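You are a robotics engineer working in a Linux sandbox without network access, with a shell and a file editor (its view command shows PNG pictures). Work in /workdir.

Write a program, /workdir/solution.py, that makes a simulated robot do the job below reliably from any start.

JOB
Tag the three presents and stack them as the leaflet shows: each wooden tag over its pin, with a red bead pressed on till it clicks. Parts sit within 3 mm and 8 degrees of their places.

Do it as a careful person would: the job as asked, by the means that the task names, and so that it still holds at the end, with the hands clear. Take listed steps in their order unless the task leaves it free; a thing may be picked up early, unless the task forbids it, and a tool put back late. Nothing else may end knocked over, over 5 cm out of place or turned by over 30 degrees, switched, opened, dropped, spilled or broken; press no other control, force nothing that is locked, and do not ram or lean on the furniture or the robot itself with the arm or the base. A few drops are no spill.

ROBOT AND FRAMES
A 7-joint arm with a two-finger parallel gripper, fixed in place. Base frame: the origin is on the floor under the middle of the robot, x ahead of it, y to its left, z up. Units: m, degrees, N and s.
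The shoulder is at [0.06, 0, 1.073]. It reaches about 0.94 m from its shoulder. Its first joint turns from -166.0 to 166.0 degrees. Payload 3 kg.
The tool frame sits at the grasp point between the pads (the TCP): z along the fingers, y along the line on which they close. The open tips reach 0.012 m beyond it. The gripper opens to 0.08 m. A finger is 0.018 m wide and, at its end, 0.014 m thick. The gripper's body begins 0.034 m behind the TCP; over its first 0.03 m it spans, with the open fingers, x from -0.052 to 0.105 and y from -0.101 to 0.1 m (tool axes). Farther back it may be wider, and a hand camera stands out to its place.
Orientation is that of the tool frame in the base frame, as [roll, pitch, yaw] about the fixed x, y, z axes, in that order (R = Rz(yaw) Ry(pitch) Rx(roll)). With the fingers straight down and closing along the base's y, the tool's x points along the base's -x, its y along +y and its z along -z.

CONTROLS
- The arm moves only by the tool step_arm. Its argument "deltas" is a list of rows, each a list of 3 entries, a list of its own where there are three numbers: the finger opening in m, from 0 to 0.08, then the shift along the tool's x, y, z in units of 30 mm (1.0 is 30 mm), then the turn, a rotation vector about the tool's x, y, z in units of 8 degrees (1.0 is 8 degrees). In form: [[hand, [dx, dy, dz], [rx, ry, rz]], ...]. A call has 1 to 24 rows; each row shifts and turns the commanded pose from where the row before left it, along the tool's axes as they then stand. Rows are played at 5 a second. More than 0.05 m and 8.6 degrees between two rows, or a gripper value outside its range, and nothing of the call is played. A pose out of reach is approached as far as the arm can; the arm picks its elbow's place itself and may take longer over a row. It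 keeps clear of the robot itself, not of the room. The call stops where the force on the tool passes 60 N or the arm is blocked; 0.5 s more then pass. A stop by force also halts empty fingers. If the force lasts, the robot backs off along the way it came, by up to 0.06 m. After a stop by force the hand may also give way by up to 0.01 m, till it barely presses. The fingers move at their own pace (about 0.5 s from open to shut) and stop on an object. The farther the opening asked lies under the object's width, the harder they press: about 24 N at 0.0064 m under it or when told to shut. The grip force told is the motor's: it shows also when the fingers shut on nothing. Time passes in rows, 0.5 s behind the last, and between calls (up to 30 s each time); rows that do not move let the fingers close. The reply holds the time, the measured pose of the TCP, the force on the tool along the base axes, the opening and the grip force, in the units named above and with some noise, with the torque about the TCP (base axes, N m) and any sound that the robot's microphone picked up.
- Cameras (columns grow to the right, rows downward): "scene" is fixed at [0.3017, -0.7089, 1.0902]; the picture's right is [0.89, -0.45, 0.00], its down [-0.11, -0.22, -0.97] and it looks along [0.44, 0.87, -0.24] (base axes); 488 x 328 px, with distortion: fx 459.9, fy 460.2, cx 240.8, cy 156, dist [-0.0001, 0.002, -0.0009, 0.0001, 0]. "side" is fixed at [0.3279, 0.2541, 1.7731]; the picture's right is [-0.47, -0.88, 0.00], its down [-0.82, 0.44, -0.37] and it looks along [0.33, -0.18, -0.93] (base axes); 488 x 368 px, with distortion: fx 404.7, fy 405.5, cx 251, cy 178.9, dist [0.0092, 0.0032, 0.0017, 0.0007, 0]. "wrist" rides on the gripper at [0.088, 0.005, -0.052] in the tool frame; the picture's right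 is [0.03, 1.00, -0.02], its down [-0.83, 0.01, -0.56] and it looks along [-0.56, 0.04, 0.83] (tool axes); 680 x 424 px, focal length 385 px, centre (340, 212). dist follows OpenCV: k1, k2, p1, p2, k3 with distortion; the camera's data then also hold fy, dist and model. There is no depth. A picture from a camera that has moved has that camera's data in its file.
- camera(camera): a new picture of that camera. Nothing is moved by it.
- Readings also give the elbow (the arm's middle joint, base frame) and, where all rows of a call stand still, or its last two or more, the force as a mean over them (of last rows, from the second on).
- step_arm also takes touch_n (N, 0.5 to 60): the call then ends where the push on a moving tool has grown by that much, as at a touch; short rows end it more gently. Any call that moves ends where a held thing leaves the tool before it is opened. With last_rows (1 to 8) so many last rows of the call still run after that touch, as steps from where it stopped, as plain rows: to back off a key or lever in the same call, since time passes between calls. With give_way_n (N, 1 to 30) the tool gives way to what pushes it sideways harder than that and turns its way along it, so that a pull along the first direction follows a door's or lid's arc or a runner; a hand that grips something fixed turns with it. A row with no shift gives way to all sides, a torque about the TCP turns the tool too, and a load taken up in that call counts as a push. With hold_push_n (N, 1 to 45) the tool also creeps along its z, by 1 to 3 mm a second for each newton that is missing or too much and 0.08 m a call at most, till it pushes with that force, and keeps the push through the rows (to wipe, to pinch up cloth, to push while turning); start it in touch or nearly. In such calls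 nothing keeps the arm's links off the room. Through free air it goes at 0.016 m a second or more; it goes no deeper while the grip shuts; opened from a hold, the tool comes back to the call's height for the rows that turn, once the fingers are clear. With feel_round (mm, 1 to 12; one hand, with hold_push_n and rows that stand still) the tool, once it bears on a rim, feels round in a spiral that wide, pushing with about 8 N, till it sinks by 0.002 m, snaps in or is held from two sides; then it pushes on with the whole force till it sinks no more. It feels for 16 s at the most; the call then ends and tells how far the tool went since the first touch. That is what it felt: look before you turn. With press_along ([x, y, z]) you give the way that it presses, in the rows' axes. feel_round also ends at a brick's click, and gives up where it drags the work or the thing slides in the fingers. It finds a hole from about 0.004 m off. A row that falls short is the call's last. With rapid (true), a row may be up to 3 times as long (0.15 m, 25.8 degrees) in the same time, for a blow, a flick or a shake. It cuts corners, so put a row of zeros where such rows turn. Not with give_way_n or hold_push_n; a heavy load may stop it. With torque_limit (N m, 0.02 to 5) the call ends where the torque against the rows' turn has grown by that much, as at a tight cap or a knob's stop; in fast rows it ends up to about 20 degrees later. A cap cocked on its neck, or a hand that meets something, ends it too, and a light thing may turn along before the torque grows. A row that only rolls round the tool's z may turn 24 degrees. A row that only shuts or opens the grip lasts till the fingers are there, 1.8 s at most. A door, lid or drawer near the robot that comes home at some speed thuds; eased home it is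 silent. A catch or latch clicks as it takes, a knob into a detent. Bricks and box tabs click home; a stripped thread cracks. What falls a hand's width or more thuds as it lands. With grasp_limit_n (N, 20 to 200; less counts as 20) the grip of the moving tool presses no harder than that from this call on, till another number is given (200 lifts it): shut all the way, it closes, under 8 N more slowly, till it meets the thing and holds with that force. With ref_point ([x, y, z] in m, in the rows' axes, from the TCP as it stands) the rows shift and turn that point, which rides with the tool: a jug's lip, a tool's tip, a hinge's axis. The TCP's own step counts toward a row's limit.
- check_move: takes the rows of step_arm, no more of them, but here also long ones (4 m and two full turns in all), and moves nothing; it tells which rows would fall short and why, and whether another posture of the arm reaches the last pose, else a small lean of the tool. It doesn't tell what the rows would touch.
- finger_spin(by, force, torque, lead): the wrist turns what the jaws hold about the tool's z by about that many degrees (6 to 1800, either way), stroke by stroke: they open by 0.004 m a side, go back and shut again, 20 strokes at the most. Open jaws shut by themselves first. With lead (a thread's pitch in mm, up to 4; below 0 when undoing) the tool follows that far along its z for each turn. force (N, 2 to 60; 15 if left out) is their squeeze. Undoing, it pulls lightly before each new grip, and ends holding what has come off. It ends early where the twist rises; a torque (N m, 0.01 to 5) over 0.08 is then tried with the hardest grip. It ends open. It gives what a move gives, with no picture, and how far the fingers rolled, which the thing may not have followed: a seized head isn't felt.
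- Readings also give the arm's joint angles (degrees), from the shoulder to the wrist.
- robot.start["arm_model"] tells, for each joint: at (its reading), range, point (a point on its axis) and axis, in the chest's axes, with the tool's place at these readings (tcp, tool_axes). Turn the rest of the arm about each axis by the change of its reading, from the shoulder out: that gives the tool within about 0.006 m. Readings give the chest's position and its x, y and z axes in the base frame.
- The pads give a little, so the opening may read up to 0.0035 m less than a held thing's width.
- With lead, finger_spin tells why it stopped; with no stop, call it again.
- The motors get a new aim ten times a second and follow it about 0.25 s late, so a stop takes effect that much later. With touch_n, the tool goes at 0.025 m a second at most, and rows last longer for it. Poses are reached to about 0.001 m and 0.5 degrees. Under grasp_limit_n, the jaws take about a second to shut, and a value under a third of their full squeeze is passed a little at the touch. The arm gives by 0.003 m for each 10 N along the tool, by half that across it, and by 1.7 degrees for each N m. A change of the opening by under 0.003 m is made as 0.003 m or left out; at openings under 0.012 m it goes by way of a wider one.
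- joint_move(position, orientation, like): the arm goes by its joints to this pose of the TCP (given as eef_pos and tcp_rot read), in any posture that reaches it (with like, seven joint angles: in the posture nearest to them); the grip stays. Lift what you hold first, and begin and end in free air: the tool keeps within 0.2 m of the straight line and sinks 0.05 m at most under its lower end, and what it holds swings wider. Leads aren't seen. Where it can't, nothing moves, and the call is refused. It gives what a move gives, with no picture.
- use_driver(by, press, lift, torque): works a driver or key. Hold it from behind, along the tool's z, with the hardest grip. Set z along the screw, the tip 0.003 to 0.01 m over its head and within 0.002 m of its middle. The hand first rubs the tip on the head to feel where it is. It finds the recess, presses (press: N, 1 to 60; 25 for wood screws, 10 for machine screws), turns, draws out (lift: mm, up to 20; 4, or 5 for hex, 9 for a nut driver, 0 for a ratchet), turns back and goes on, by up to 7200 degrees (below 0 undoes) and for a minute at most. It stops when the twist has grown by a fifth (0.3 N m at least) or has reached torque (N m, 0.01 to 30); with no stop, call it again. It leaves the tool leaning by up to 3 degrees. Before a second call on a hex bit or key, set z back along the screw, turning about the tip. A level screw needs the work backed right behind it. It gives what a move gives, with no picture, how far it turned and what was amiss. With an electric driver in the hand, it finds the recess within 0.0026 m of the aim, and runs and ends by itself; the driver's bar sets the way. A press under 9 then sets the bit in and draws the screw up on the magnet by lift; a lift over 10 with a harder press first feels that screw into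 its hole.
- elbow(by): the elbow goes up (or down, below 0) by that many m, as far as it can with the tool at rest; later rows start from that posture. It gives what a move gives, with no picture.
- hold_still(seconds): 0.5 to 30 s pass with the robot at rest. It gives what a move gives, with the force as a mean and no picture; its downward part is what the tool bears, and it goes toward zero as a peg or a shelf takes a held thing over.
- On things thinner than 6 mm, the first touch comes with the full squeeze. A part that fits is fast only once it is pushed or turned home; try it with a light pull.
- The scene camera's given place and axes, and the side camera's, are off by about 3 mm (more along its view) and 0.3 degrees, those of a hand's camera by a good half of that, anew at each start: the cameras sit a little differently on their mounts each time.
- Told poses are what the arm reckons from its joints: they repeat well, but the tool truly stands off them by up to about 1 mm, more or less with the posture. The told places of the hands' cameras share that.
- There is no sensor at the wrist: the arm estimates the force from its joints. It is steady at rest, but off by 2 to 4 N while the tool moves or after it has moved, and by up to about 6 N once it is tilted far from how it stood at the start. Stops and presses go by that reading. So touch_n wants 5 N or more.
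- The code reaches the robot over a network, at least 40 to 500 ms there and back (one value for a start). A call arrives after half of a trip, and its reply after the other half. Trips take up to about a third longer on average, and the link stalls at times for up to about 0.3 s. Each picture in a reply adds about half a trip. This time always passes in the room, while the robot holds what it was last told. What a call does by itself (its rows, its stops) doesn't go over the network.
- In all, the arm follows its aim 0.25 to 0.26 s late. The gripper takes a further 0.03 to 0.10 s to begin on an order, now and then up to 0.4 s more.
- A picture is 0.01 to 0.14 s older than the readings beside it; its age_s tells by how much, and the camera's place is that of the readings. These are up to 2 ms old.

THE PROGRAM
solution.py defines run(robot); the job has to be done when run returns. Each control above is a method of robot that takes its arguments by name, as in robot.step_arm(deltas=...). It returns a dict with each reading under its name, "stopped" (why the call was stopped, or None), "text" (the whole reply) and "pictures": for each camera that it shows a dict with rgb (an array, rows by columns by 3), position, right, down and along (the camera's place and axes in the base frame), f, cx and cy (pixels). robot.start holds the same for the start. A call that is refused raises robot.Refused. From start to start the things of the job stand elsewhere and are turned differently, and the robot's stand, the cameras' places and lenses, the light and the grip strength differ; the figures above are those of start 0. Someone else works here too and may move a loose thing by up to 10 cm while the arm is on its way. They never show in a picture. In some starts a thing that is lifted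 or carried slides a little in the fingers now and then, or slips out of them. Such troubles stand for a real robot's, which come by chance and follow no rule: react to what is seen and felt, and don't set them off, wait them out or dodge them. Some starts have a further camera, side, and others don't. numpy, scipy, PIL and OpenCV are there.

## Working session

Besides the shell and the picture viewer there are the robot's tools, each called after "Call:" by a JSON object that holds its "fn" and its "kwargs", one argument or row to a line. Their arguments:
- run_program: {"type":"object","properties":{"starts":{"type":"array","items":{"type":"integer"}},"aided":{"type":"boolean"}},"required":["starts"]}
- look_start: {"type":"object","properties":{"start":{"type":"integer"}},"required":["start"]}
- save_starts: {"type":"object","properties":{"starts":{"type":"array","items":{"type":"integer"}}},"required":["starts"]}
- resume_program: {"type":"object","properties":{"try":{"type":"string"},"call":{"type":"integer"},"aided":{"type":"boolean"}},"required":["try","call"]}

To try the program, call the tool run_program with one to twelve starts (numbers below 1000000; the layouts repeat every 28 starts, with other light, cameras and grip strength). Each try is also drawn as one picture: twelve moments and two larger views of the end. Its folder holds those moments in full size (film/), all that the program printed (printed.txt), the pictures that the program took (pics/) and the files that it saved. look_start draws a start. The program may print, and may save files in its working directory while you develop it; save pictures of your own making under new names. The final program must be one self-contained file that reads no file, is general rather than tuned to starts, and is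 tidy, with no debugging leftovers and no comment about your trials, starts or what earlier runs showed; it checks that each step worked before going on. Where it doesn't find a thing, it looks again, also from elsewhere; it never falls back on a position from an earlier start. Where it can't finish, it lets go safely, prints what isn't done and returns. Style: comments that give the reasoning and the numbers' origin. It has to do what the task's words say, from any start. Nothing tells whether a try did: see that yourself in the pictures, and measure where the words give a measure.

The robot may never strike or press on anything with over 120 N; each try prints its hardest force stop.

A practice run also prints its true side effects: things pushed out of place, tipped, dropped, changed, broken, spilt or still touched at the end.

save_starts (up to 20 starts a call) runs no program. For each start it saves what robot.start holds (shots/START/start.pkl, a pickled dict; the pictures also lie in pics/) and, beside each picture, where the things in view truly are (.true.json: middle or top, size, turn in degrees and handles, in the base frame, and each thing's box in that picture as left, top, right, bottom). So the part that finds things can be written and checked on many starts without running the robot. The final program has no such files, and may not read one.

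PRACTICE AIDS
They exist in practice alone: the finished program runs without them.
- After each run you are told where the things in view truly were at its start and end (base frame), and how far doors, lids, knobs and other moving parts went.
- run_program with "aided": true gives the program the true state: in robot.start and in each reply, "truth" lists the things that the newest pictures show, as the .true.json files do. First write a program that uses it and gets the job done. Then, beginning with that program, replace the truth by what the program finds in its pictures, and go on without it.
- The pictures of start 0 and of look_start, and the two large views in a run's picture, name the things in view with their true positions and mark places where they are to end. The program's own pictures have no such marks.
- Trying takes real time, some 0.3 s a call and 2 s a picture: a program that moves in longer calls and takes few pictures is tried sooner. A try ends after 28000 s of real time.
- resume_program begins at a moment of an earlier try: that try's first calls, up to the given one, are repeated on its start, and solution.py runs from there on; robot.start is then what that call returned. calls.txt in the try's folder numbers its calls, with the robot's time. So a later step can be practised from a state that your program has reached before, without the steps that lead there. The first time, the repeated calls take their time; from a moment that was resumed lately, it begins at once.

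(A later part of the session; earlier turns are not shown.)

```bash
cd /workdir/dev; ls; wc -l p/*; cat mk.sh; cat dbg.py
```

```text
ba.py
ba2.py
ba3.py
base0.py
base1.py
beads.pkl
bore0.py
bore1.py
bore2.py
bores.pkl
bq.sh
bv.py
cal007.pkl
cal012.pkl
dbg.py
dbg0.py
dims.py
drift.py
drift2.py
drop.py
drop_stat.py
e1.py
e10.py
e11.py
e12.py
e13.py
e14.py
e15.py
e16.py
e17.py
e18.py
e19.py
e2.py
e20.py
e21.py
e22.py
e23.py
e24.py
e25.py
e3.py
e4.py
e5.py
e6.py
e7.py
e8.py
e9.py
ed.py
ev.sh
hand_set.py
hc.py
hset.py
inhand.pkl
inhand_gt.pkl
lay.py
leaf.py
leaf2.py
lg.sh
log.txt
lq.sh
mc2.py
mc3.py
mk.sh
mkbeads.py
mkd.sh
mkr.py
mkset.py
mv.py
mv2.py
offplan.py
old
op2.py
out.py
p
plan.py
prs.py
q1.py
rep.py
res.py
scenes.pkl
slides.py
st.py
sv.py
t1.py
t10.py
t11.py
t12.py
t13.py
t14.py
t2.py
t3.py
t4.py
t5.py
t6.py
t7.py
t8.py
t9.py
tagims.pkl
tagmask.pkl
tags.py
tags2.py
tags3.py
tb.py
tb2.py
tb3.py
tb4.py
td.py
th.py
tt.py
tt2.py
tt3.py
tt4.py
util.py
vis.py
x1.py
z.py
   123 p/10_geom.py
   122 p/15_hand.py
    78 p/20_outlines.py
   351 p/30_vision.py
   256 p/40_view.py
   106 p/50_arm.py
   322 p/60_scene.py
   605 p/70_job.py
  1963 total
#!/bin/sh
cd /workdir/dev; cat p/*.py dbg.py > ../solution.py; python3 -m py_compile ../solution.py


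import pickle,traceback,time
np.set_printoptions(suppress=True,precision=2,linewidth=200)
PICS=[]
LOG=open('log.txt','w',buffering=1)
def log(*a): LOG.write(" ".join(map(str,a))+"\n")
def show(F): return f'{np.round(F[:3,3]*1e3,1)} yaw {yaw_of(F):.1f} tilt {tilt_of(F):.1f}'
def trace(*a): log(*[show(x) if isinstance(x,np.ndarray) and x.shape==(4,4) else round(float(x),3) if isinstance(x,float) else x for x in a])
def desc(p,g): return 'None' if g is None else f"{g.cost:.1f}{g.kind[0]} y{g.held[1,3]/p.mm:.0f} sh{norm((g.pose-g.held)[:3,3])*1e3:.0f} L{np.int32(np.round(lean_of(g.pose)[:2]))} tw{twist_of(p.frame@g.pose):.0f}"
class Spy:
    def __init__(s,r): s.r=r;s.start=r.start;s.Refused=r.Refused;s.n=0;s.last=r.start
    def __getattr__(s,name):
        def call(**k):
            o=getattr(s.r,name)(**k);s.n+=1
            if name=='camera':
                PICS.append(dict(name=str(s.n),pic={a:b for a,b in o['pictures'][k['camera']].items() if a!='rgb'},png=cv2.imencode('.png',np.asarray(o['pictures'][k['camera']]['rgb']))[1] if KEEP else None,p=np.array(s.last['eef_pos']),R=Rotation.from_euler('xyz',s.last['tcp_rot'],degrees=True).as_matrix(),w=s.last['gripper_width'],truth=o.get('truth'),
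                   state=[(p.frame,p.placed) for p in JOB[0].scene.parts],mm=JOB[0].scene.brown.mm,corr=JOB[0].arm.optics.correction,board=JOB[0].scene.board.frame))
                log(f'   #{s.n} pic {len(PICS)-1}')
                for t in o.get('truth') or []:
                    key=(t['name'],tuple(t.get('centre',())),t.get('yaw'),t.get('tilt'))
                    if key not in SEEN and any(w in t['name'] for w in ('present',' tag','bead')): SEEN.add(key);log('      TRUTH',*key)
            elif 'eef_pos' in o:
                s.last=o;ex={a:b for a,b in o.items() if a not in ('stopped','text','t','eef_pos','tcp_rot','force','moment','gripper_width','grasp_force','joint angles','elbow','chest position','chest axes','truth','pictures','mean force') and 'joints allow' not in a}
                log(f"   #{s.n} {o['t']} {name[:5]} n={len(k.get('deltas',[]))}",{a:b for a,b in k.items() if a!='deltas'} or '',np.array(o['eef_pos'])*1e3,'F',o.get('mean force',o['force']),'w',round(o['gripper_width']*1e3,1),'q',[round(x) for x in o['joint angles']],(o['stopped'] or '')[:110],ex or '')
            return o
        return call
KEEP=False;SEEN=set();JOB=[];_run=run;_init=Job.__init__
def _i(s,r): JOB.append(s);_init(s,r)
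Job.__init__=_i
def run(robot):
    r=Spy(robot)
    try: _run(r)
    except Exception: log(traceback.format_exc());print(traceback.format_exc()[-400:])
    finally: pickle.dump(PICS,open('pics.pkl','wb'));print('t',r.last['t'],'calls',r.n,'pics',len(PICS),'cpu %.0f'%time.process_time())
```

```bash
cd /workdir/dev; cat p/70_job.py | head -420
```

```text
# ---------------------------------------------------------------- the job

RELEASE = 8 * MM            # how much wider than a part the fingers open to leave it
HOVER = 30 * MM             # the height of the last look before a grasp
PRESS_LIMIT = 52            # N: push fits take up to 42, and the arm stops itself at 60


class Setback(Exception):
    """A step hasn't worked; it is begun again with a new look."""


class Job:
    def __init__(self, robot):
        self.robot = robot
        self.arm = Arm(robot)
        self.scene = Scene()
        self.held = None        # the part in the hand,
        self.hold = None        # the tool's pose in that part's frame,
        self.held_width = 0.0   # and the opening with which it was taken
        self.fallen = None      # a part that has slipped out and is yet to be found
        self.upset = False      # whether a setback may have moved things unseen
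        self.home = None        # where the board lay at first

    # ------------------------------------------------------------ getting about

    def travel(self, target, opening=None):
        """Go up, over everything that is in the way, and down to `target`."""
        arm, scene = self.arm, self.scene
        load = scene.load_of(self.held) if self.held else []
        points = [HAND_POINTS, finger_points(arm.width), finger_points(opening or arm.width)]
        points += [apply(inv(arm.tool), part.body().surface(0.01)) for part in load]
        points, obstacles = np.vstack(points), scene.obstacles(load)
        path = arm.sweep(target)
        allowed = max(scene.trespass(path[0]), scene.trespass(target)) + 0.015
        heights = []
        for tool in path:
            height = tool[2, 3] + max(0, 0.01 - clearance(apply(tool, points), obstacles, 0.02))
            if scene.trespass(tool) > allowed:      # the palm then passes over a bottle's height
                height = max(height, scene.board.frame[2, 3] + 0.25)
            heights.append(height)
        # Without dips, and up one step early, since the arm cuts corners.
        heights = ndimage.maximum_filter1d(heights, 3)
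        heights = np.minimum(np.maximum.accumulate(heights),
                             np.maximum.accumulate(heights[::-1])[::-1])
        path = [shifted(tool, UP * (z - tool[2, 3])) for tool, z in zip(path, heights)]
        arm.aim = arm.tool
        if heights[0] > arm.tool[2, 3] + 0.02:
            self.check(arm.move(path[0]))
        if opening is not None:
            arm.opening = min(opening, WIDE)
        if clearance(apply(target, points), obstacles, 0.02) > 0.01:
            self.check(arm.move(*path, target, rest=1))
        else:
            self.check(arm.move(*path))
            self.check(arm.move(target, rest=1, touch_n=10))
        arm.lift_elbow()

    def check(self, stopped):
        """Follow the held part after a move; see that it is still there and the move complete."""
        part = self.held
        if part:
            self.scene.update(part, self.arm.tool @ inv(self.hold))
            if stopped:
                self.arm.grip(0)
            if self.arm.width < self.held_width / 3:
                self.held, self.fallen, part.tumbled = None, part, isinstance(part, Bead)
                raise Setback(f"the {part.name} slipped out of the fingers")
        if stopped:
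            raise Setback(f"the arm was stopped ({stopped})")

    def look_at(self, point, distance, heading):
        self.travel(self.arm.view_pose(point, distance, heading), None if self.held else WIDE)
        return self.arm.look()

    # ------------------------------------------------------------ finding things

    def overview(self, angle):
        """A picture of a table of usual height, over the whole depth of the arm's reach."""
        return self.look_at(polar(angle, 0.62, 0.75), 0.5, angle)

    def first_sight(self):
        """Find the brown present, beginning where the room's camera is pointed."""
        brown = self.scene.brown
        camera = self.robot.start["pictures"]["scene"]
        aim = max(range(-150, 151, 5), key=lambda angle:
                  unit(polar(angle, 0.7, 0.75) - camera["position"]) @ camera["along"])
        for angle in aim + np.array([0, 25, -25, 50, -50, 80, -80, 110, -110, 145, -145]):
            if abs(angle) < 160:
                view = self.overview(angle)
                table = level_pose(polar(angle, 0.66, 0.75), angle)
                fit = self.scene.best_fit(brown, view, search_part([view], brown, table, (0.3, 0.35)))
                if fit and fit.count > 250 and tilt_of(fit.frame) < 10:
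                    brown.frame = fit.frame
                    return view
        raise Setback("the brown present is nowhere to be seen")

    def calibrate(self, views):
        """Fit the camera's mounting and the kit's size to pictures of the brown present."""
        brown = self.scene.brown
        # The first picture has told its direction; its distance goes with its size.
        eye, first, trials = views[0].camera[:3, 3], brown.mm, []
        for brown.mm in first * np.arange(0.92, 1.13, 0.02):
            guess = level_pose(eye + (brown.frame[:3, 3] - eye) * brown.mm / first,
                               yaw_of(brown.frame))
            trials.append((fit_part(views, brown, guess, (5, 5, 5, 1, 1, 2), (12, 8, 5)), brown.mm))
        fit, brown.mm = max(trials, key=lambda trial: trial[0].score)
        fit = fit_part(views, brown, fit.frame, (20, 20, 20, 1, 1, 5),
                       (12, 10, 8, 5, 3, 3, 2, 2, 2, 2), calibrate=True)
        scores = [fit_part([view], brown, fit.frame, [0.001] * 6, (2,)).score for view in views]
        trace("calibrated", brown.mm * 1e3, self.arm.optics.correction[:3, 3] * 1e3, fit.frame, np.array(scores))
        if min(scores) < 0.45:
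            brown.mm, self.arm.optics.correction = first, np.eye(4)
            raise Setback("the pictures of the brown present don't agree")
        brown.frame = fit.frame
        for part in (*self.scene.parts, self.scene.board):
            part.mm = brown.mm

    def touch_off(self):
        """Pictures can't tell how high the camera sits over the fingertips: feel it."""
        arm, brown = self.arm, self.scene.brown
        top = brown.frame[:3, 3]
        self.travel(hand_pose(top + UP * (TIP + 12 * MM), azimuth(top)), 0.0)
        arm.sink(28 * MM, 2 * MM, 6)
        error = arm.tool[2, 3] - TIP - top[2]
        arm.rise(HOVER)
        trace("touch", error * 1e3)
        if abs(error) > 10 * MM:
            raise Setback("the brown present's top isn't where it was seen")
        arm.optics.correction = shifted(arm.optics.correction, -error * arm.mount[2, :3])
        brown.frame = level_pose(top + UP * error, yaw_of(brown.frame))

    def survey(self):
        self.scene = scene = Scene()
        brown, board = scene.brown, scene.board
        self.arm.optics.correction = np.eye(4)
        views = [self.first_sight()]
        top = brown.frame[:3, 3]
        angle = azimuth(top)
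        side = np.copysign(20, azimuth(self.arm.tool[:3, 3]) - angle)
        views += [self.overview(angle + side), self.overview(angle - side)]
        # Near and far pictures tell the size; turning the hand tells where the camera sits.
        self.calibrate(views + [self.look_at(top, distance, angle + turn)
                                for distance, turn in ((0.2, -80), (0.3, 30), (0.24, 140))])
        self.touch_off()
        board.frame = level_pose(brown.at(UP * brown.low), angle - 90)      # a first guess
        self.take_stock(views)
        for part in scene.parts:
            if part.frame is None:
                self.find(part)
        # The board's outline doesn't tell its ends apart; the tags are at the end with the fittings.
        if sum(apply(inv(board.frame), tag.middle())[0] for tag in scene.tags) < 0:
            board.frame = board.frame @ level_pose((0, 0, 0), 180)
        self.home = board.frame

    def take_stock(self, views=None):
        """Find the board, which lies loose on the table, and then all that lies about on it."""
        scene, brown, board = self.scene, self.scene.brown, self.scene.board
        views = views or [self.overview(azimuth(board.middle()) + side) for side in (-20, 20)]
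        table = shifted(board.frame, UP * board.low * board.mm)
        fits = [fit_part(views, board, guess, (20, 20, 0.001, 0.001, 0.001, 5),
                         (20, 12, 8, 5, 3, 2), scene.blocks())
                for guess in (board.frame, *search_part(views, board, table, (0.3, 0.25)))]
        fit = max(fits, key=lambda fit: fit.score)
        trace("board", [(round(f.score, 2), f.count) for f in fits], fit.frame)
        if fit.score < 0.3:
            raise Setback("the board isn't to be seen")
        loose = [part for part in scene.parts[1:] if not part.placed]
        for part in loose:
            if part.frame is not None:
                scene.update(part, fit.frame @ inv(board.frame) @ part.frame)
        board.frame = fit.frame

        sightings = [(spot, self.look_at(spot, 0.38, azimuth(spot)))
                     for spot in board.at([(-240, 0, 0), (240, 0, 0)])]
        if not any(scene.measure(brown, view) for _, view in sightings[::-1]):
            self.find(brown)
        for part in [part for part in loose if part.frame is None
                     or not any(scene.measure(part, view) for _, view in sightings)]:
            fits = [scene.search(part, view, spot, 0.27, [board.frame[2, 3]])
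                    for spot, view in sightings]
            if any(fits):
                scene.update(part, max(filter(None, fits),
                                       key=lambda fit: (scene.credit(fit.frame), fit.evidence)).frame)

    def find(self, part):
        """Look for a part round its last place, from several sides, then all over the board."""
        scene = self.scene
        spots = list(scene.board.at([(x, 0, 0) for x in (-330, -110, 110, 330)]))
        looks = [(spot, 0.36, turn) for turn in (0, 90) for spot in spots]
        if part.frame is not None:
            last = np.r_[part.middle()[:2], scene.board.frame[2, 3] + 0.02]
            looks = [(last, 0.33, turn) for turn in (0, 90, 180, -90)] + looks
        for spot, distance, turn in looks:
            view = self.look_at(spot, distance, azimuth(spot) + turn)
            # A search bears 2 cm of error in height, so the stack's three storeys will do.
            levels = scene.board.frame[2, 3] + np.arange(3) * Present.HEIGHT * part.mm
            fit = scene.search(part, view, spot, 0.24, levels, part.OTHER_RESTS)
            if fit:
                known = part.frame
                scene.update(part, fit.frame)
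                if self.sees(part, azimuth(spot) + turn + 35):      # a wrong pose fits one side only
                    return
                scene.update(part, known)
        raise Setback(f"the {part.name} is nowhere to be seen")

    def sees(self, part, heading):
        near = 0.3 if part is self.scene.brown else 0.2
        return self.scene.measure(part, self.look_at(part.middle(), near, heading))

    def locate(self, part, heading):
        if not self.sees(part, heading):
            self.find(part)

    # ------------------------------------------------------------ taking and leaving

    def seize(self, part, grasp):
        arm, scene = self.arm, self.scene
        planned = part.frame @ grasp.pose
        top = part.frame[:3, 2] * (1 if tilt_of(part.frame) < 120 else -1)
        # A leaning part is approached aslant, if its neighbours allow.
        hover = max(unit(UP + top) * HOVER, UP * HOVER, key=lambda way:
                    min(5 * MM, scene.room_under(shifted(planned, way), [grasp.opening], part)))
        self.travel(shifted(planned, hover), grasp.opening)
        seen = scene.measure(part, arm.look())
        target = part.frame @ grasp.pose
        if not seen or apart(planned, target)[0] > 6 * MM:
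            raise Setback(f"the {part.name} isn't where it was")
        self.check(arm.settle(shifted(target, hover), 1 * MM))
        down = shifted(arm.tool, hover * (target - arm.tool)[2, 3] / hover[2])
        if grasp.kind == "flat":
            # Only 3 mm of edge stand up, so the tips go down till they feel the ground.
            arm.move(down, shifted(down, -UP * 6 * MM), stride=4 * MM, touch_n=6)
            if arm.tool[2, 3] > target[2, 3] + 1.5 * MM:
                raise Setback(f"the fingers met something at the {part.name}")
            if arm.tool[2, 3] < target[2, 3] - 2.5 * MM:    # they have to shut over what it lies on
                arm.settle(target, 1.5 * MM, above=0.3 * MM)
            # Shut fast or fully, they may climb that edge, which gives a hard jolt.
            arm.grip(grasp.width + 3 * MM)
            arm.grip(grasp.width - 2.5 * MM)
        else:
            self.check(arm.move(down, stride=4 * MM, touch_n=8))
            arm.grip(0)
        # The pads give by up to 3.5 mm, and a tag may shift into a narrower hold.
        if not max(0.3 * grasp.width, grasp.width - 7 * MM) < arm.width < grasp.width + 5 * MM:
            arm.grip(grasp.opening)
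            raise Setback(f"the fingers missed the {part.name}")

    def take(self, part, grasp):
        self.seize(part, grasp)
        missed = (inv(part.frame @ grasp.pose) @ self.arm.tool)[:3, 3] * (1, 0, 1)
        self.held, self.hold, self.held_width = part, grasp.held @ pose(missed), self.arm.width
        part.placed = False
        self.check(self.arm.rise(0.02))
        self.measure_held(self.arm.look())

    def measure_held(self, view):
        self.check(None)
        if not self.scene.measure(self.held, view, held=True):
            raise Setback(f"the {self.held.name} isn't seen in the fingers")
        trace("hold change", self.hold @ inv(self.arm.tool) @ self.held.frame)
        self.hold = inv(self.held.frame) @ self.arm.tool

    def let_go(self):
        self.check(None)
        part, self.held = self.held, None
        self.arm.grip(self.arm.width + RELEASE + 1 * MM)
        if tilt_of(part.frame) > 15:    # it needs room to tip over
            self.arm.move(self.arm.aim @ pose(-UP * HOVER), stride=0.01, touch_n=10)
        self.arm.rise(HOVER)

    def put_aside(self):
        """Leave the held part on a free piece of the board."""
        arm, part = self.arm, self.held
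        held = part.set_down(self.hold) @ self.hold
        place = self.scene.free_place(part, held, self.held_width)
        if place is None:
            raise Setback(f"there is no room on the board for the {part.name}")
        target = place @ held
        trace("note aside", part.name, tilt_of(part.set_down(self.hold)), lean_of(target), twist_of(target))
        self.travel(shifted(target, UP * 0.012))
        arm.sink(0.014, force=6)
        self.let_go()

    def bring(self, gap):
        """Carry the held part to `gap` above its goal; gives the tool's pose at the goal.

        Part and base are measured in one picture, so that errors of arm and camera cancel.
        """
        part, scene, arm = self.held, self.scene, self.arm
        turn = None
        for _ in range(5):
            efforts = {each: scene.leaving_effort(part, part.goal(each), self.hold, self.held_width)
                       for each in part.TURNS}
            if turn is None or efforts[turn] > min(efforts.values()) + 1:
                turn = min(efforts, key=efforts.get)
            if efforts[turn] == np.inf:
                raise Setback(f"the {part.name} can't be put in place as it is held")
            planned = part.goal(turn) @ self.hold
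            self.travel(shifted(planned, UP * gap))
            view = arm.look()
            self.measure_held(view)
            if not scene.confirm(part.base, view):
                if isinstance(part, Present):       # in the hand, it hides too much for a search
                    raise Setback(f"the {part.base.name} isn't where it was")
                self.find(scene.brown)
                if part.base is not scene.brown:
                    self.locate(part.base, azimuth(part.base.middle()))
            elif apart(planned, part.goal(turn) @ self.hold)[0] < 4 * MM:
                return part.goal(turn) @ self.hold
        raise Setback(f"the {part.name} couldn't be lined up")

    def set_present(self):
        arm = self.arm
        target = self.bring(HOVER)
        self.check(arm.settle(shifted(target, UP * 4 * MM), 0.4 * MM))
        arm.sink(arm.tool[2, 3] - target[2, 3] + 1.5 * MM, 2 * MM, 6)
        self.let_go()

    def thread_tag(self):
        arm, tag = self.arm, self.held
        pin = Present.PIN_HEIGHT * tag.mm
        for _ in range(4):
            target = self.bring(pin + 6 * MM)
            self.check(arm.settle(shifted(target, UP * (pin + 2 * MM)), 0.3 * MM,
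                                  inv(self.hold)[:3, 3]))
            room = self.scene.room_under(arm.tool, [arm.width + RELEASE], tag)
            stopped = arm.sink(min(room, arm.tool[2, 3] - target[2, 3]) - 0.7 * MM, 1.5 * MM, 6)
            # A tag that has met the pin's tip swings up in the fingers with hardly any force.
            self.measure_held(arm.look())
            aside, above, _ = tag.error()
            trace("threaded", stopped, np.array(tag.error()) * (1e3, 1e3, 1))
            if aside < 1.8 * MM and above < pin - 2.5 * MM:
                return self.let_go()
            self.check(arm.rise(pin + 6 * MM))
        raise Setback(f"the {tag.name} didn't go over its pin")

    def swivel(self, tag, grasp):
        """Turn a tag that is on its pin without lifting it, since a bead may hold it there."""
        self.seize(tag, grasp)
        turn, hold = wrap(yaw_of(tag.goal()) - yaw_of(tag.frame)), inv(tag.frame) @ self.arm.tool
        frames = [tag.frame @ level_pose((0, 0, 0), angle)
                  for angle in np.linspace(0, turn, 3 + int(abs(turn) / 4))]
        self.arm.move(*[frame @ hold for frame in frames], touch_n=8)
        tag.frame = self.arm.tool @ inv(hold)
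        self.let_go()

    def thread_bead(self):
        arm, bead = self.arm, self.held
        pin = (Present.PIN_HEIGHT - Tag.THICKNESS) * bead.mm
        target = self.bring(pin + 12 * MM)
        # The bore catches the pin from about 1 mm off. Sliding round on the pin's tip would
        # drag the light present along, so further tries are made in hops.
        hops = [(0, 0)] + [(1.4, angle) for angle in (0, 180, 60, 240, 120, 300)]
        hops += [(2.7, angle) for angle in (0, 180, 30, 210, 150, 330, 90, 270)]
        for radius, angle in hops:
            spot = target @ pose(rot(UP * angle) @ (radius * MM, 0, 0))
            self.check(arm.settle(shifted(spot, UP * (pin + 2.5 * MM)), 0.3 * MM,
                                  inv(self.hold)[:3, 3]))
            arm.sink(arm.tool[2, 3] - spot[2, 3] - 2 * MM, 1.2 * MM, 5)
            trace("bead down", radius, angle, (arm.tool - spot)[:3, 3] * 1e3)
            if arm.tool[2, 3] < spot[2, 3] + pin / 2:
                return self.let_go()
            arm.rise(spot[2, 3] + pin + 2.5 * MM - arm.aim[2, 3])
        bead.tumbled = bead.refused = True
        raise Setback("the bead didn't go over its pin")

    def press(self, bead):
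        """Press a bead home with the shut fingertips; in a grip it would slide at 14 N."""
        arm = self.arm
        top = bead.goal()[:3, 3] + UP * (Bead.RADIUS + Bead.CLICK_WAY) * bead.mm
        poses = [hand_pose(top + UP * TIP, yaw_of(goal)) for goal in bead.goals()]
        target = min(poses, key=lambda tool: apart(tool, arm.tool)[1] / 200
                     + self.scene.effort(shifted(tool, -UP * 4 * MM), [0], bead))
        self.travel(shifted(target, UP * 0.015), 0.0)
        arm.settle(shifted(target, UP * 3 * MM), 0.5 * MM)
        start, idle, clicks = arm.tool, arm.force, arm.clicks
        for _ in range(24):
            push = arm.force - idle
            if arm.clicks > clicks or push[2] > PRESS_LIMIT or arm.tool[2, 3] < target[2, 3] - 7 * MM:
                break
            # The arm yields 1 mm to 1.8 N and bends outward by a sixth of that. Unless the aim
            # makes up for it, and for sideways push and drift, the present is dragged along.
            down = np.clip((PRESS_LIMIT - push[2]) / 3, 1, 3) * MM
            aside = 0.1 * MM * push + 0.7 * (start - arm.tool)[:3, 3]
            if push[2] > 2:
                aside -= outward(top) * down / 6
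            if arm.move(shifted(arm.aim, aside * (1, 1, 0) - UP * down), stride=2 * MM, rest=2):
                break
        if arm.clicks > clicks:
            bead.clicked, bead.frame = True, bead.goal()
        arm.move(start, stride=4 * MM)
        arm.rise(HOVER)

    # ------------------------------------------------------------ the steps

    def leeway(self):
        """How far something may be drawn: the board may come along, but has to stay within 5 cm."""
        return 0.04 - apart(self.home, self.scene.board.frame)[0]

    def make_workable(self, kind):
        """Draw the brown present by its pin to where parts of a kind can be taken and put on."""
        scene, arm, brown = self.scene, self.arm, self.scene.brown
        grasps = brown.pin_grasps(1.5 + Tag.THICKNESS * scene.tags[0].placed,
                                  2 * Bead.RADIUS if scene.beads[0].placed else 3)
        for _ in range(6):
            wanted = scene.room_wanted([part for part in self.undone() if isinstance(part, kind)])
            if scene.awkwardness(brown.frame, wanted) < 0:
                return
            pull = scene.best_pull(wanted)
            trace("pull", pull * 1e3, scene.awkwardness(brown.frame, wanted), len(wanted))
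            grasp = scene.best_grasp(brown, grasps, [shifted(brown.frame, pull)])
            if grasp is None or min(norm(pull), self.leeway()) < 8 * MM:
                return
            # The hand takes most of the weight, lest the board come along.
            self.seize(brown, grasp)
            start = arm.tool
            arm.rise(4 * MM)
            arm.move(shifted(arm.aim, pull / np.ceil(norm(pull) / self.leeway())), stride=5 * MM,
                     touch_n=15)
            arm.rise(-4 * MM)
```

```bash
cd /workdir/dev; sed -n 420,605p p/70_job.py; cat p/50_arm.py
```

```text
            arm.rise(-4 * MM)
            scene.update(brown, shifted(brown.frame, (arm.tool - start)[:3, 3] * (1, 1, 0)))
            arm.grip(grasp.opening)
            arm.rise(HOVER)
            self.locate(brown, azimuth(brown.middle()))
            self.take_stock()

    def relay(self, part):
        """Get a part out into the open, and as far upright as the hand can."""
        grasp = self.scene.best_grasp(part, part.relay_grasps())
        trace("relay", part.name, desc(part, grasp), "tilt", tilt_of(part.frame))
        if grasp:
            self.take(part, grasp)
            return self.put_aside()
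        plan = isinstance(part, Tag) and self.leeway() > 8 * MM and self.scene.best_slide(part)
        if not plan:
            raise Setback(f"the {part.name} can't be gripped where it lies")
        self.slide(part, *plan)

    def slide(self, tag, touch, way):
        """Draw a tag along under the shut fingertips, which grip it better than the ground does."""
        arm = self.arm
        trace("note slide", way * 1e3, lean_of(touch))
        self.travel(shifted(touch, UP * 0.015), 0.0)
        arm.sink(0.03, force=5)
        start = arm.tool
        arm.move(shifted(start, way * min(1, self.leeway() / norm(way))), stride=4 * MM, hold_push_n=5)
        tag.frame = shifted(tag.frame, (arm.tool - start)[:3, 3])
        arm.aim = arm.tool
        arm.rise(HOVER)
        self.take_stock()

    def examine(self, bead):
        """Look for a bead's bore from low down, all round; if it doesn't show, the bead stands.

        On the shaded underside the bore is hard to tell from grain. So a faint spot counts only
        if the bead has just refused its pin.
        """
        scene, centre = self.scene, bead.frame[:3, 3]
        spots = [(np.eye(3), 0.95 if bead.refused else 0.6)]
        for twist in TWIST_MIDDLE + np.arange(-150, 151, 50):
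            tools = [hand_pose(centre, azimuth(centre) + twist) @ pose(rotation=rot((0, pitch, 0)))
                     @ pose(-UP * back * MM) for back, pitch in
                     ((15, -25), (25, -22), (35, -20), (50, -20), (15, -5), (70, -15), (110, -15))]
            tools = [tool for tool in tools
                     if spare_reach(tool) > 0 and scene.room_under(tool, [WIDE], bead) > 4 * MM]
            if tools and spots[-1][1] > 0.45:
                self.travel(tools[0], WIDE)
                view = self.arm.look()
                if scene.measure(bead, view):
                    spots.append(darkest_spot(view, bead, scene.blocks([bead])))
        bead.frame = pose(centre, min(spots, key=lambda spot: spot[1])[0])
        bead.tumbled, bead.refused = tilt_of(bead.frame) > 0, False

    def transfer(self, part):
        """Take a part to its goal; by way of the board if no one grasp serves both ends."""
        scene = self.scene
        for _ in range(6):
            grasp = scene.best_grasp(part, part.grasps(), part.goals())
            heading = azimuth(part.middle()) + (twist_of(part.frame @ grasp.pose) if grasp else 0)
            self.locate(part, heading)
            if part.in_place(0.8):
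                return
            if part.tumbled:
                self.examine(part)
            grasp = scene.best_grasp(part, part.grasps(), part.goals())
            trace("grasp", part.name, desc(part, grasp))
            if grasp and isinstance(part, Tag) and all(part.error()[:2] < 2.5 * MM):
                return self.swivel(part, grasp)
            if grasp is None or part.tumbled:
                self.relay(part)
            else:
                self.take(part, grasp)
                put_on = {Present: self.set_present, Tag: self.thread_tag, Bead: self.thread_bead}
                return put_on[type(part)]()
        raise Setback(f"the {part.name} can't be gripped so that it goes in place")

    def verify(self, part):
        """Look at a part that the hand has just left on its base."""
        tool = self.arm.tool
        view = self.look_at(part.middle(), 0.18, azimuth(tool[:3, 3]) + twist_of(tool))
        part.placed = False
        part.placed = (self.scene.confirm(part.base, view) and self.scene.measure(part, view)
                       and part.in_place())
        trace("VERIFY", part.name, part.placed, np.array(part.error()) * (1e3, 1e3, 1))
        part.tumbled = isinstance(part, Bead) and not part.placed
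        if not part.placed:
            raise Setback(f"the {part.name} doesn't sit right on the {part.base.name}")

    def install(self, part):
        self.make_workable(type(part))
        if not part.placed:
            clicks = self.arm.clicks
            self.transfer(part)
            if isinstance(part, Bead):
                part.clicked |= self.arm.clicks > clicks
            self.verify(part)
        if isinstance(part, Bead) and not part.clicked:
            self.press(part)
            if not part.clicked:
                self.verify(part)
                raise Setback(f"the bead on the {part.base.name} didn't click")

    def inspect(self):
        """Measure the whole stack anew, from further sides for what the first doesn't show."""
        scene = self.scene
        if self.fallen:
            self.find(self.fallen)
            self.fallen = None
        if self.upset:
            self.take_stock()
            self.upset = False
        unseen = [part for part in scene.load_of(scene.brown) if not part.clicked]
        middle = scene.brown.at(UP * 25)
        headings = sorted(yaw_of(scene.brown.frame) + np.array([-90, 90]),
                          key=lambda heading: abs(wrap(heading - azimuth(middle) - TWIST_MIDDLE)))
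        for heading in (headings[0], yaw_of(scene.brown.frame), headings[1]):
            if unseen:
                view = self.look_at(middle, 0.25, heading)
                unseen = [part for part in unseen if not scene.measure(part, view)
                          or (part.base and not part.in_place())]
        [trace("INSPECT", part.name, part in unseen, np.array(part.error()) * (1e3, 1e3, 1)) for part in scene.parts[1:6] if part.placed and (part in unseen or not self.undone())]
        if scene.brown in unseen:
            self.find(scene.brown)
            raise Setback("the stack has been moved")
        for part in unseen:
            part.placed = False

    def recover(self):
        """After a setback: get clear, with an empty hand."""
        self.upset = True
        self.arm.rise(0.02)
        try:
            self.check(None)
            if self.held:
                self.put_aside()
        except Setback:
            if self.held:
                self.arm.sink(0.15, force=6)
                self.held = None
                self.arm.grip(self.arm.width + RELEASE)
                self.arm.rise(HOVER)

    def persist(self, step, tries):
        for left in reversed(range(tries)):
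            try:
                return step()
            except Setback as setback:
                trace("SETBACK", setback)
                self.recover()
                if not left:
                    raise
                print(f"Trying again: {setback}.")

    def undone(self):
        return [part for part in self.scene.parts[1:]
                if not part.placed or (isinstance(part, Bead) and not part.clicked)]

    def assemble(self):
        """Take the leaflet's steps in turn, with a look at the whole stack before and after each."""
        self.inspect()
        for _ in range(7):
            undone = self.undone()
            for part in undone:
                if type(part) is type(undone[0]):
                    self.install(part)
            if undone:
                self.inspect()

    def work(self):
        self.persist(self.survey, tries=3)
        self.persist(self.assemble, tries=14)


def run(robot):
    job = Job(robot)
    try:
        job.work()
    except (Setback, robot.Refused) as reason:
        print(f"Giving up: {reason}.")
        job.recover()
    job.arm.rise(0.05)
    for part in job.undone():
        print(f"Not done: the {part.name} on the {part.base.name}.")
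    if not job.undone():
        print("Done: the presents are stacked and tagged, and all three beads have clicked.")
# ---------------------------------------------------------------- the arm

class Arm:
    """Moves to absolute poses. The robot's rows add to its last aim, so that is tracked."""

    def __init__(self, robot):
        self.robot = robot
        self.optics = Optics()
        self.opening = WIDE
        self.clicks = 0
        self.read(robot.start)
        self.aim = self.tool
        first = View(robot.start["pictures"]["wrist"], self.tool, WIDE, self.optics)
        self.mount = inv(self.tool) @ first.told

    def read(self, reply):
        self.tool = pose(reply["eef_pos"],
                         Rotation.from_euler("xyz", reply["tcp_rot"], degrees=True).as_matrix())
        self.joints = reply["joint angles"]
        self.width = reply["gripper_width"]
        self.force = np.array(reply.get("mean force", reply["force"]))
        self.clicks += any(word in str(reply.get("heard")) for word in ("snap", "click"))

    def move(self, *targets, stride=0.04, rest=0, **options):
        """Go straight through the poses, `stride` m a row; tells why it stopped, if it did."""
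        rows = []
        for target in targets:
            start = self.aim
            way, turn = target[:3, 3] - start[:3, 3], rot_vector(inv(start) @ target)
            count = int(max(norm(way) / stride, norm(turn) / 8)) + 1
            for k in range(count):
                step = way / count @ start[:3, :3] @ rot(turn * k / count)
                rows.append([self.opening, (step / 0.03).tolist(), (turn / count / 8).tolist()])
            self.aim = target
        rows += [[self.opening, [0, 0, 0], [0, 0, 0]]] * rest
        for first in range(0, len(rows), 24):
            reply = self.robot.step_arm(deltas=rows[first:first + 24], **options)
            self.read(reply)
            if reply["stopped"]:
                self.aim = self.tool
                return reply["stopped"]
        return None

    def rise(self, height):
        return self.move(shifted(self.aim, UP * height), stride=0.015)

    def sink(self, depth, stride=4 * MM, force=8):
        """Go down till `depth` or a touch. The force reading drifts by up to 4 N on the way."""
        return self.move(shifted(self.aim, -UP * depth), stride=stride, touch_n=force)

    def settle(self, target, aside, point=(0, 0, 0), above=1.5 * MM):
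        """Bring a point of the tool frame to within `aside` and `above` of where it is at `target`.

        The joints stick until they are about 1 mm off, so each correction takes a new run-up.
        """
        run_up = 2.5 * MM * (UP + np.cross(UP, outward(target[:3, 3])))
        self.aim, aim = self.tool, target
        for step in range(6):
            stopped = self.move(*[shifted(aim, run_up)] * 2, aim, stride=0.01, rest=1)
            error = apply(target, point) - apply(self.tool, point)
            trace("settle", step, error * 1e3)
            if stopped or max(norm(error[:2]) - aside, abs(error[2]) - above) < step * 0.06 * MM:
                break
            aim = shifted(aim, 0.8 * error)
        self.aim = self.tool
        return stopped

    def lift_elbow(self):
        """Over many moves the elbow wanders to one side, which costs reach and steadiness."""
        if abs(self.joints[2]) > 20 and abs(twist_of(self.tool) - TWIST_MIDDLE) < 145:
            self.read(self.robot.elbow(by=0.2))
            self.aim = self.tool

    def grip(self, opening):
        self.opening = float(np.clip(opening, 0, WIDE))
        self.move(rest=2)

    def look(self):
        picture = self.robot.camera(camera="wrist")["pictures"]["wrist"]
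        return View(picture, self.tool, self.width, self.optics)

    def sweep(self, target):
        """Poses on an arc round the base to `target`; the hand never turns across its stop."""
        now = twist_of(self.tool, -self.joints[6])
        then = twist_of(target, now)
        # Swinging the elbow lets the hand go some degrees past 180 from the middle of its
        # range, which saves a whole turn for a small correction.
        if abs(then - now) > 25 or abs(then - TWIST_MIDDLE) > 188:
            then = twist_of(target)
        start, end = ([azimuth(tool[:3, 3]), radius_of(tool[:3, 3]), tool[2, 3], twist,
                       *lean_of(tool)] for tool, twist in ((self.tool, now), (target, then)))
        change = np.subtract(end, start)
        way = norm([np.radians(change[0]) * max(start[1], end[1]), *change[1:3]])
        turn = norm([change[0] + change[3], *change[4:]])
        count = int(max(way / 0.036, turn / 7.5)) + 2
        return [hand_pose(polar(*k[:3]), k[0] + k[3], k[4:]) for k in np.linspace(start, end, count)]

    def view_pose(self, point, distance, heading):
        """An upright pose with `point` in the middle of what the fingers leave of the picture."""
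        tool = hand_pose((0, 0, 0), heading)
        tool = shifted(tool, point - apply(tool @ self.mount, np.array([0, -0.08, 1]) * distance))
        while spare_reach(tool) < 0.02 and radius_of(tool[:3, 3]) > 0.5:
            tool = shifted(tool, -0.01 * outward(tool[:3, 3]))
        return shifted(tool, outward(tool[:3, 3]) * max(0, 0.33 - radius_of(tool[:3, 3])))
```

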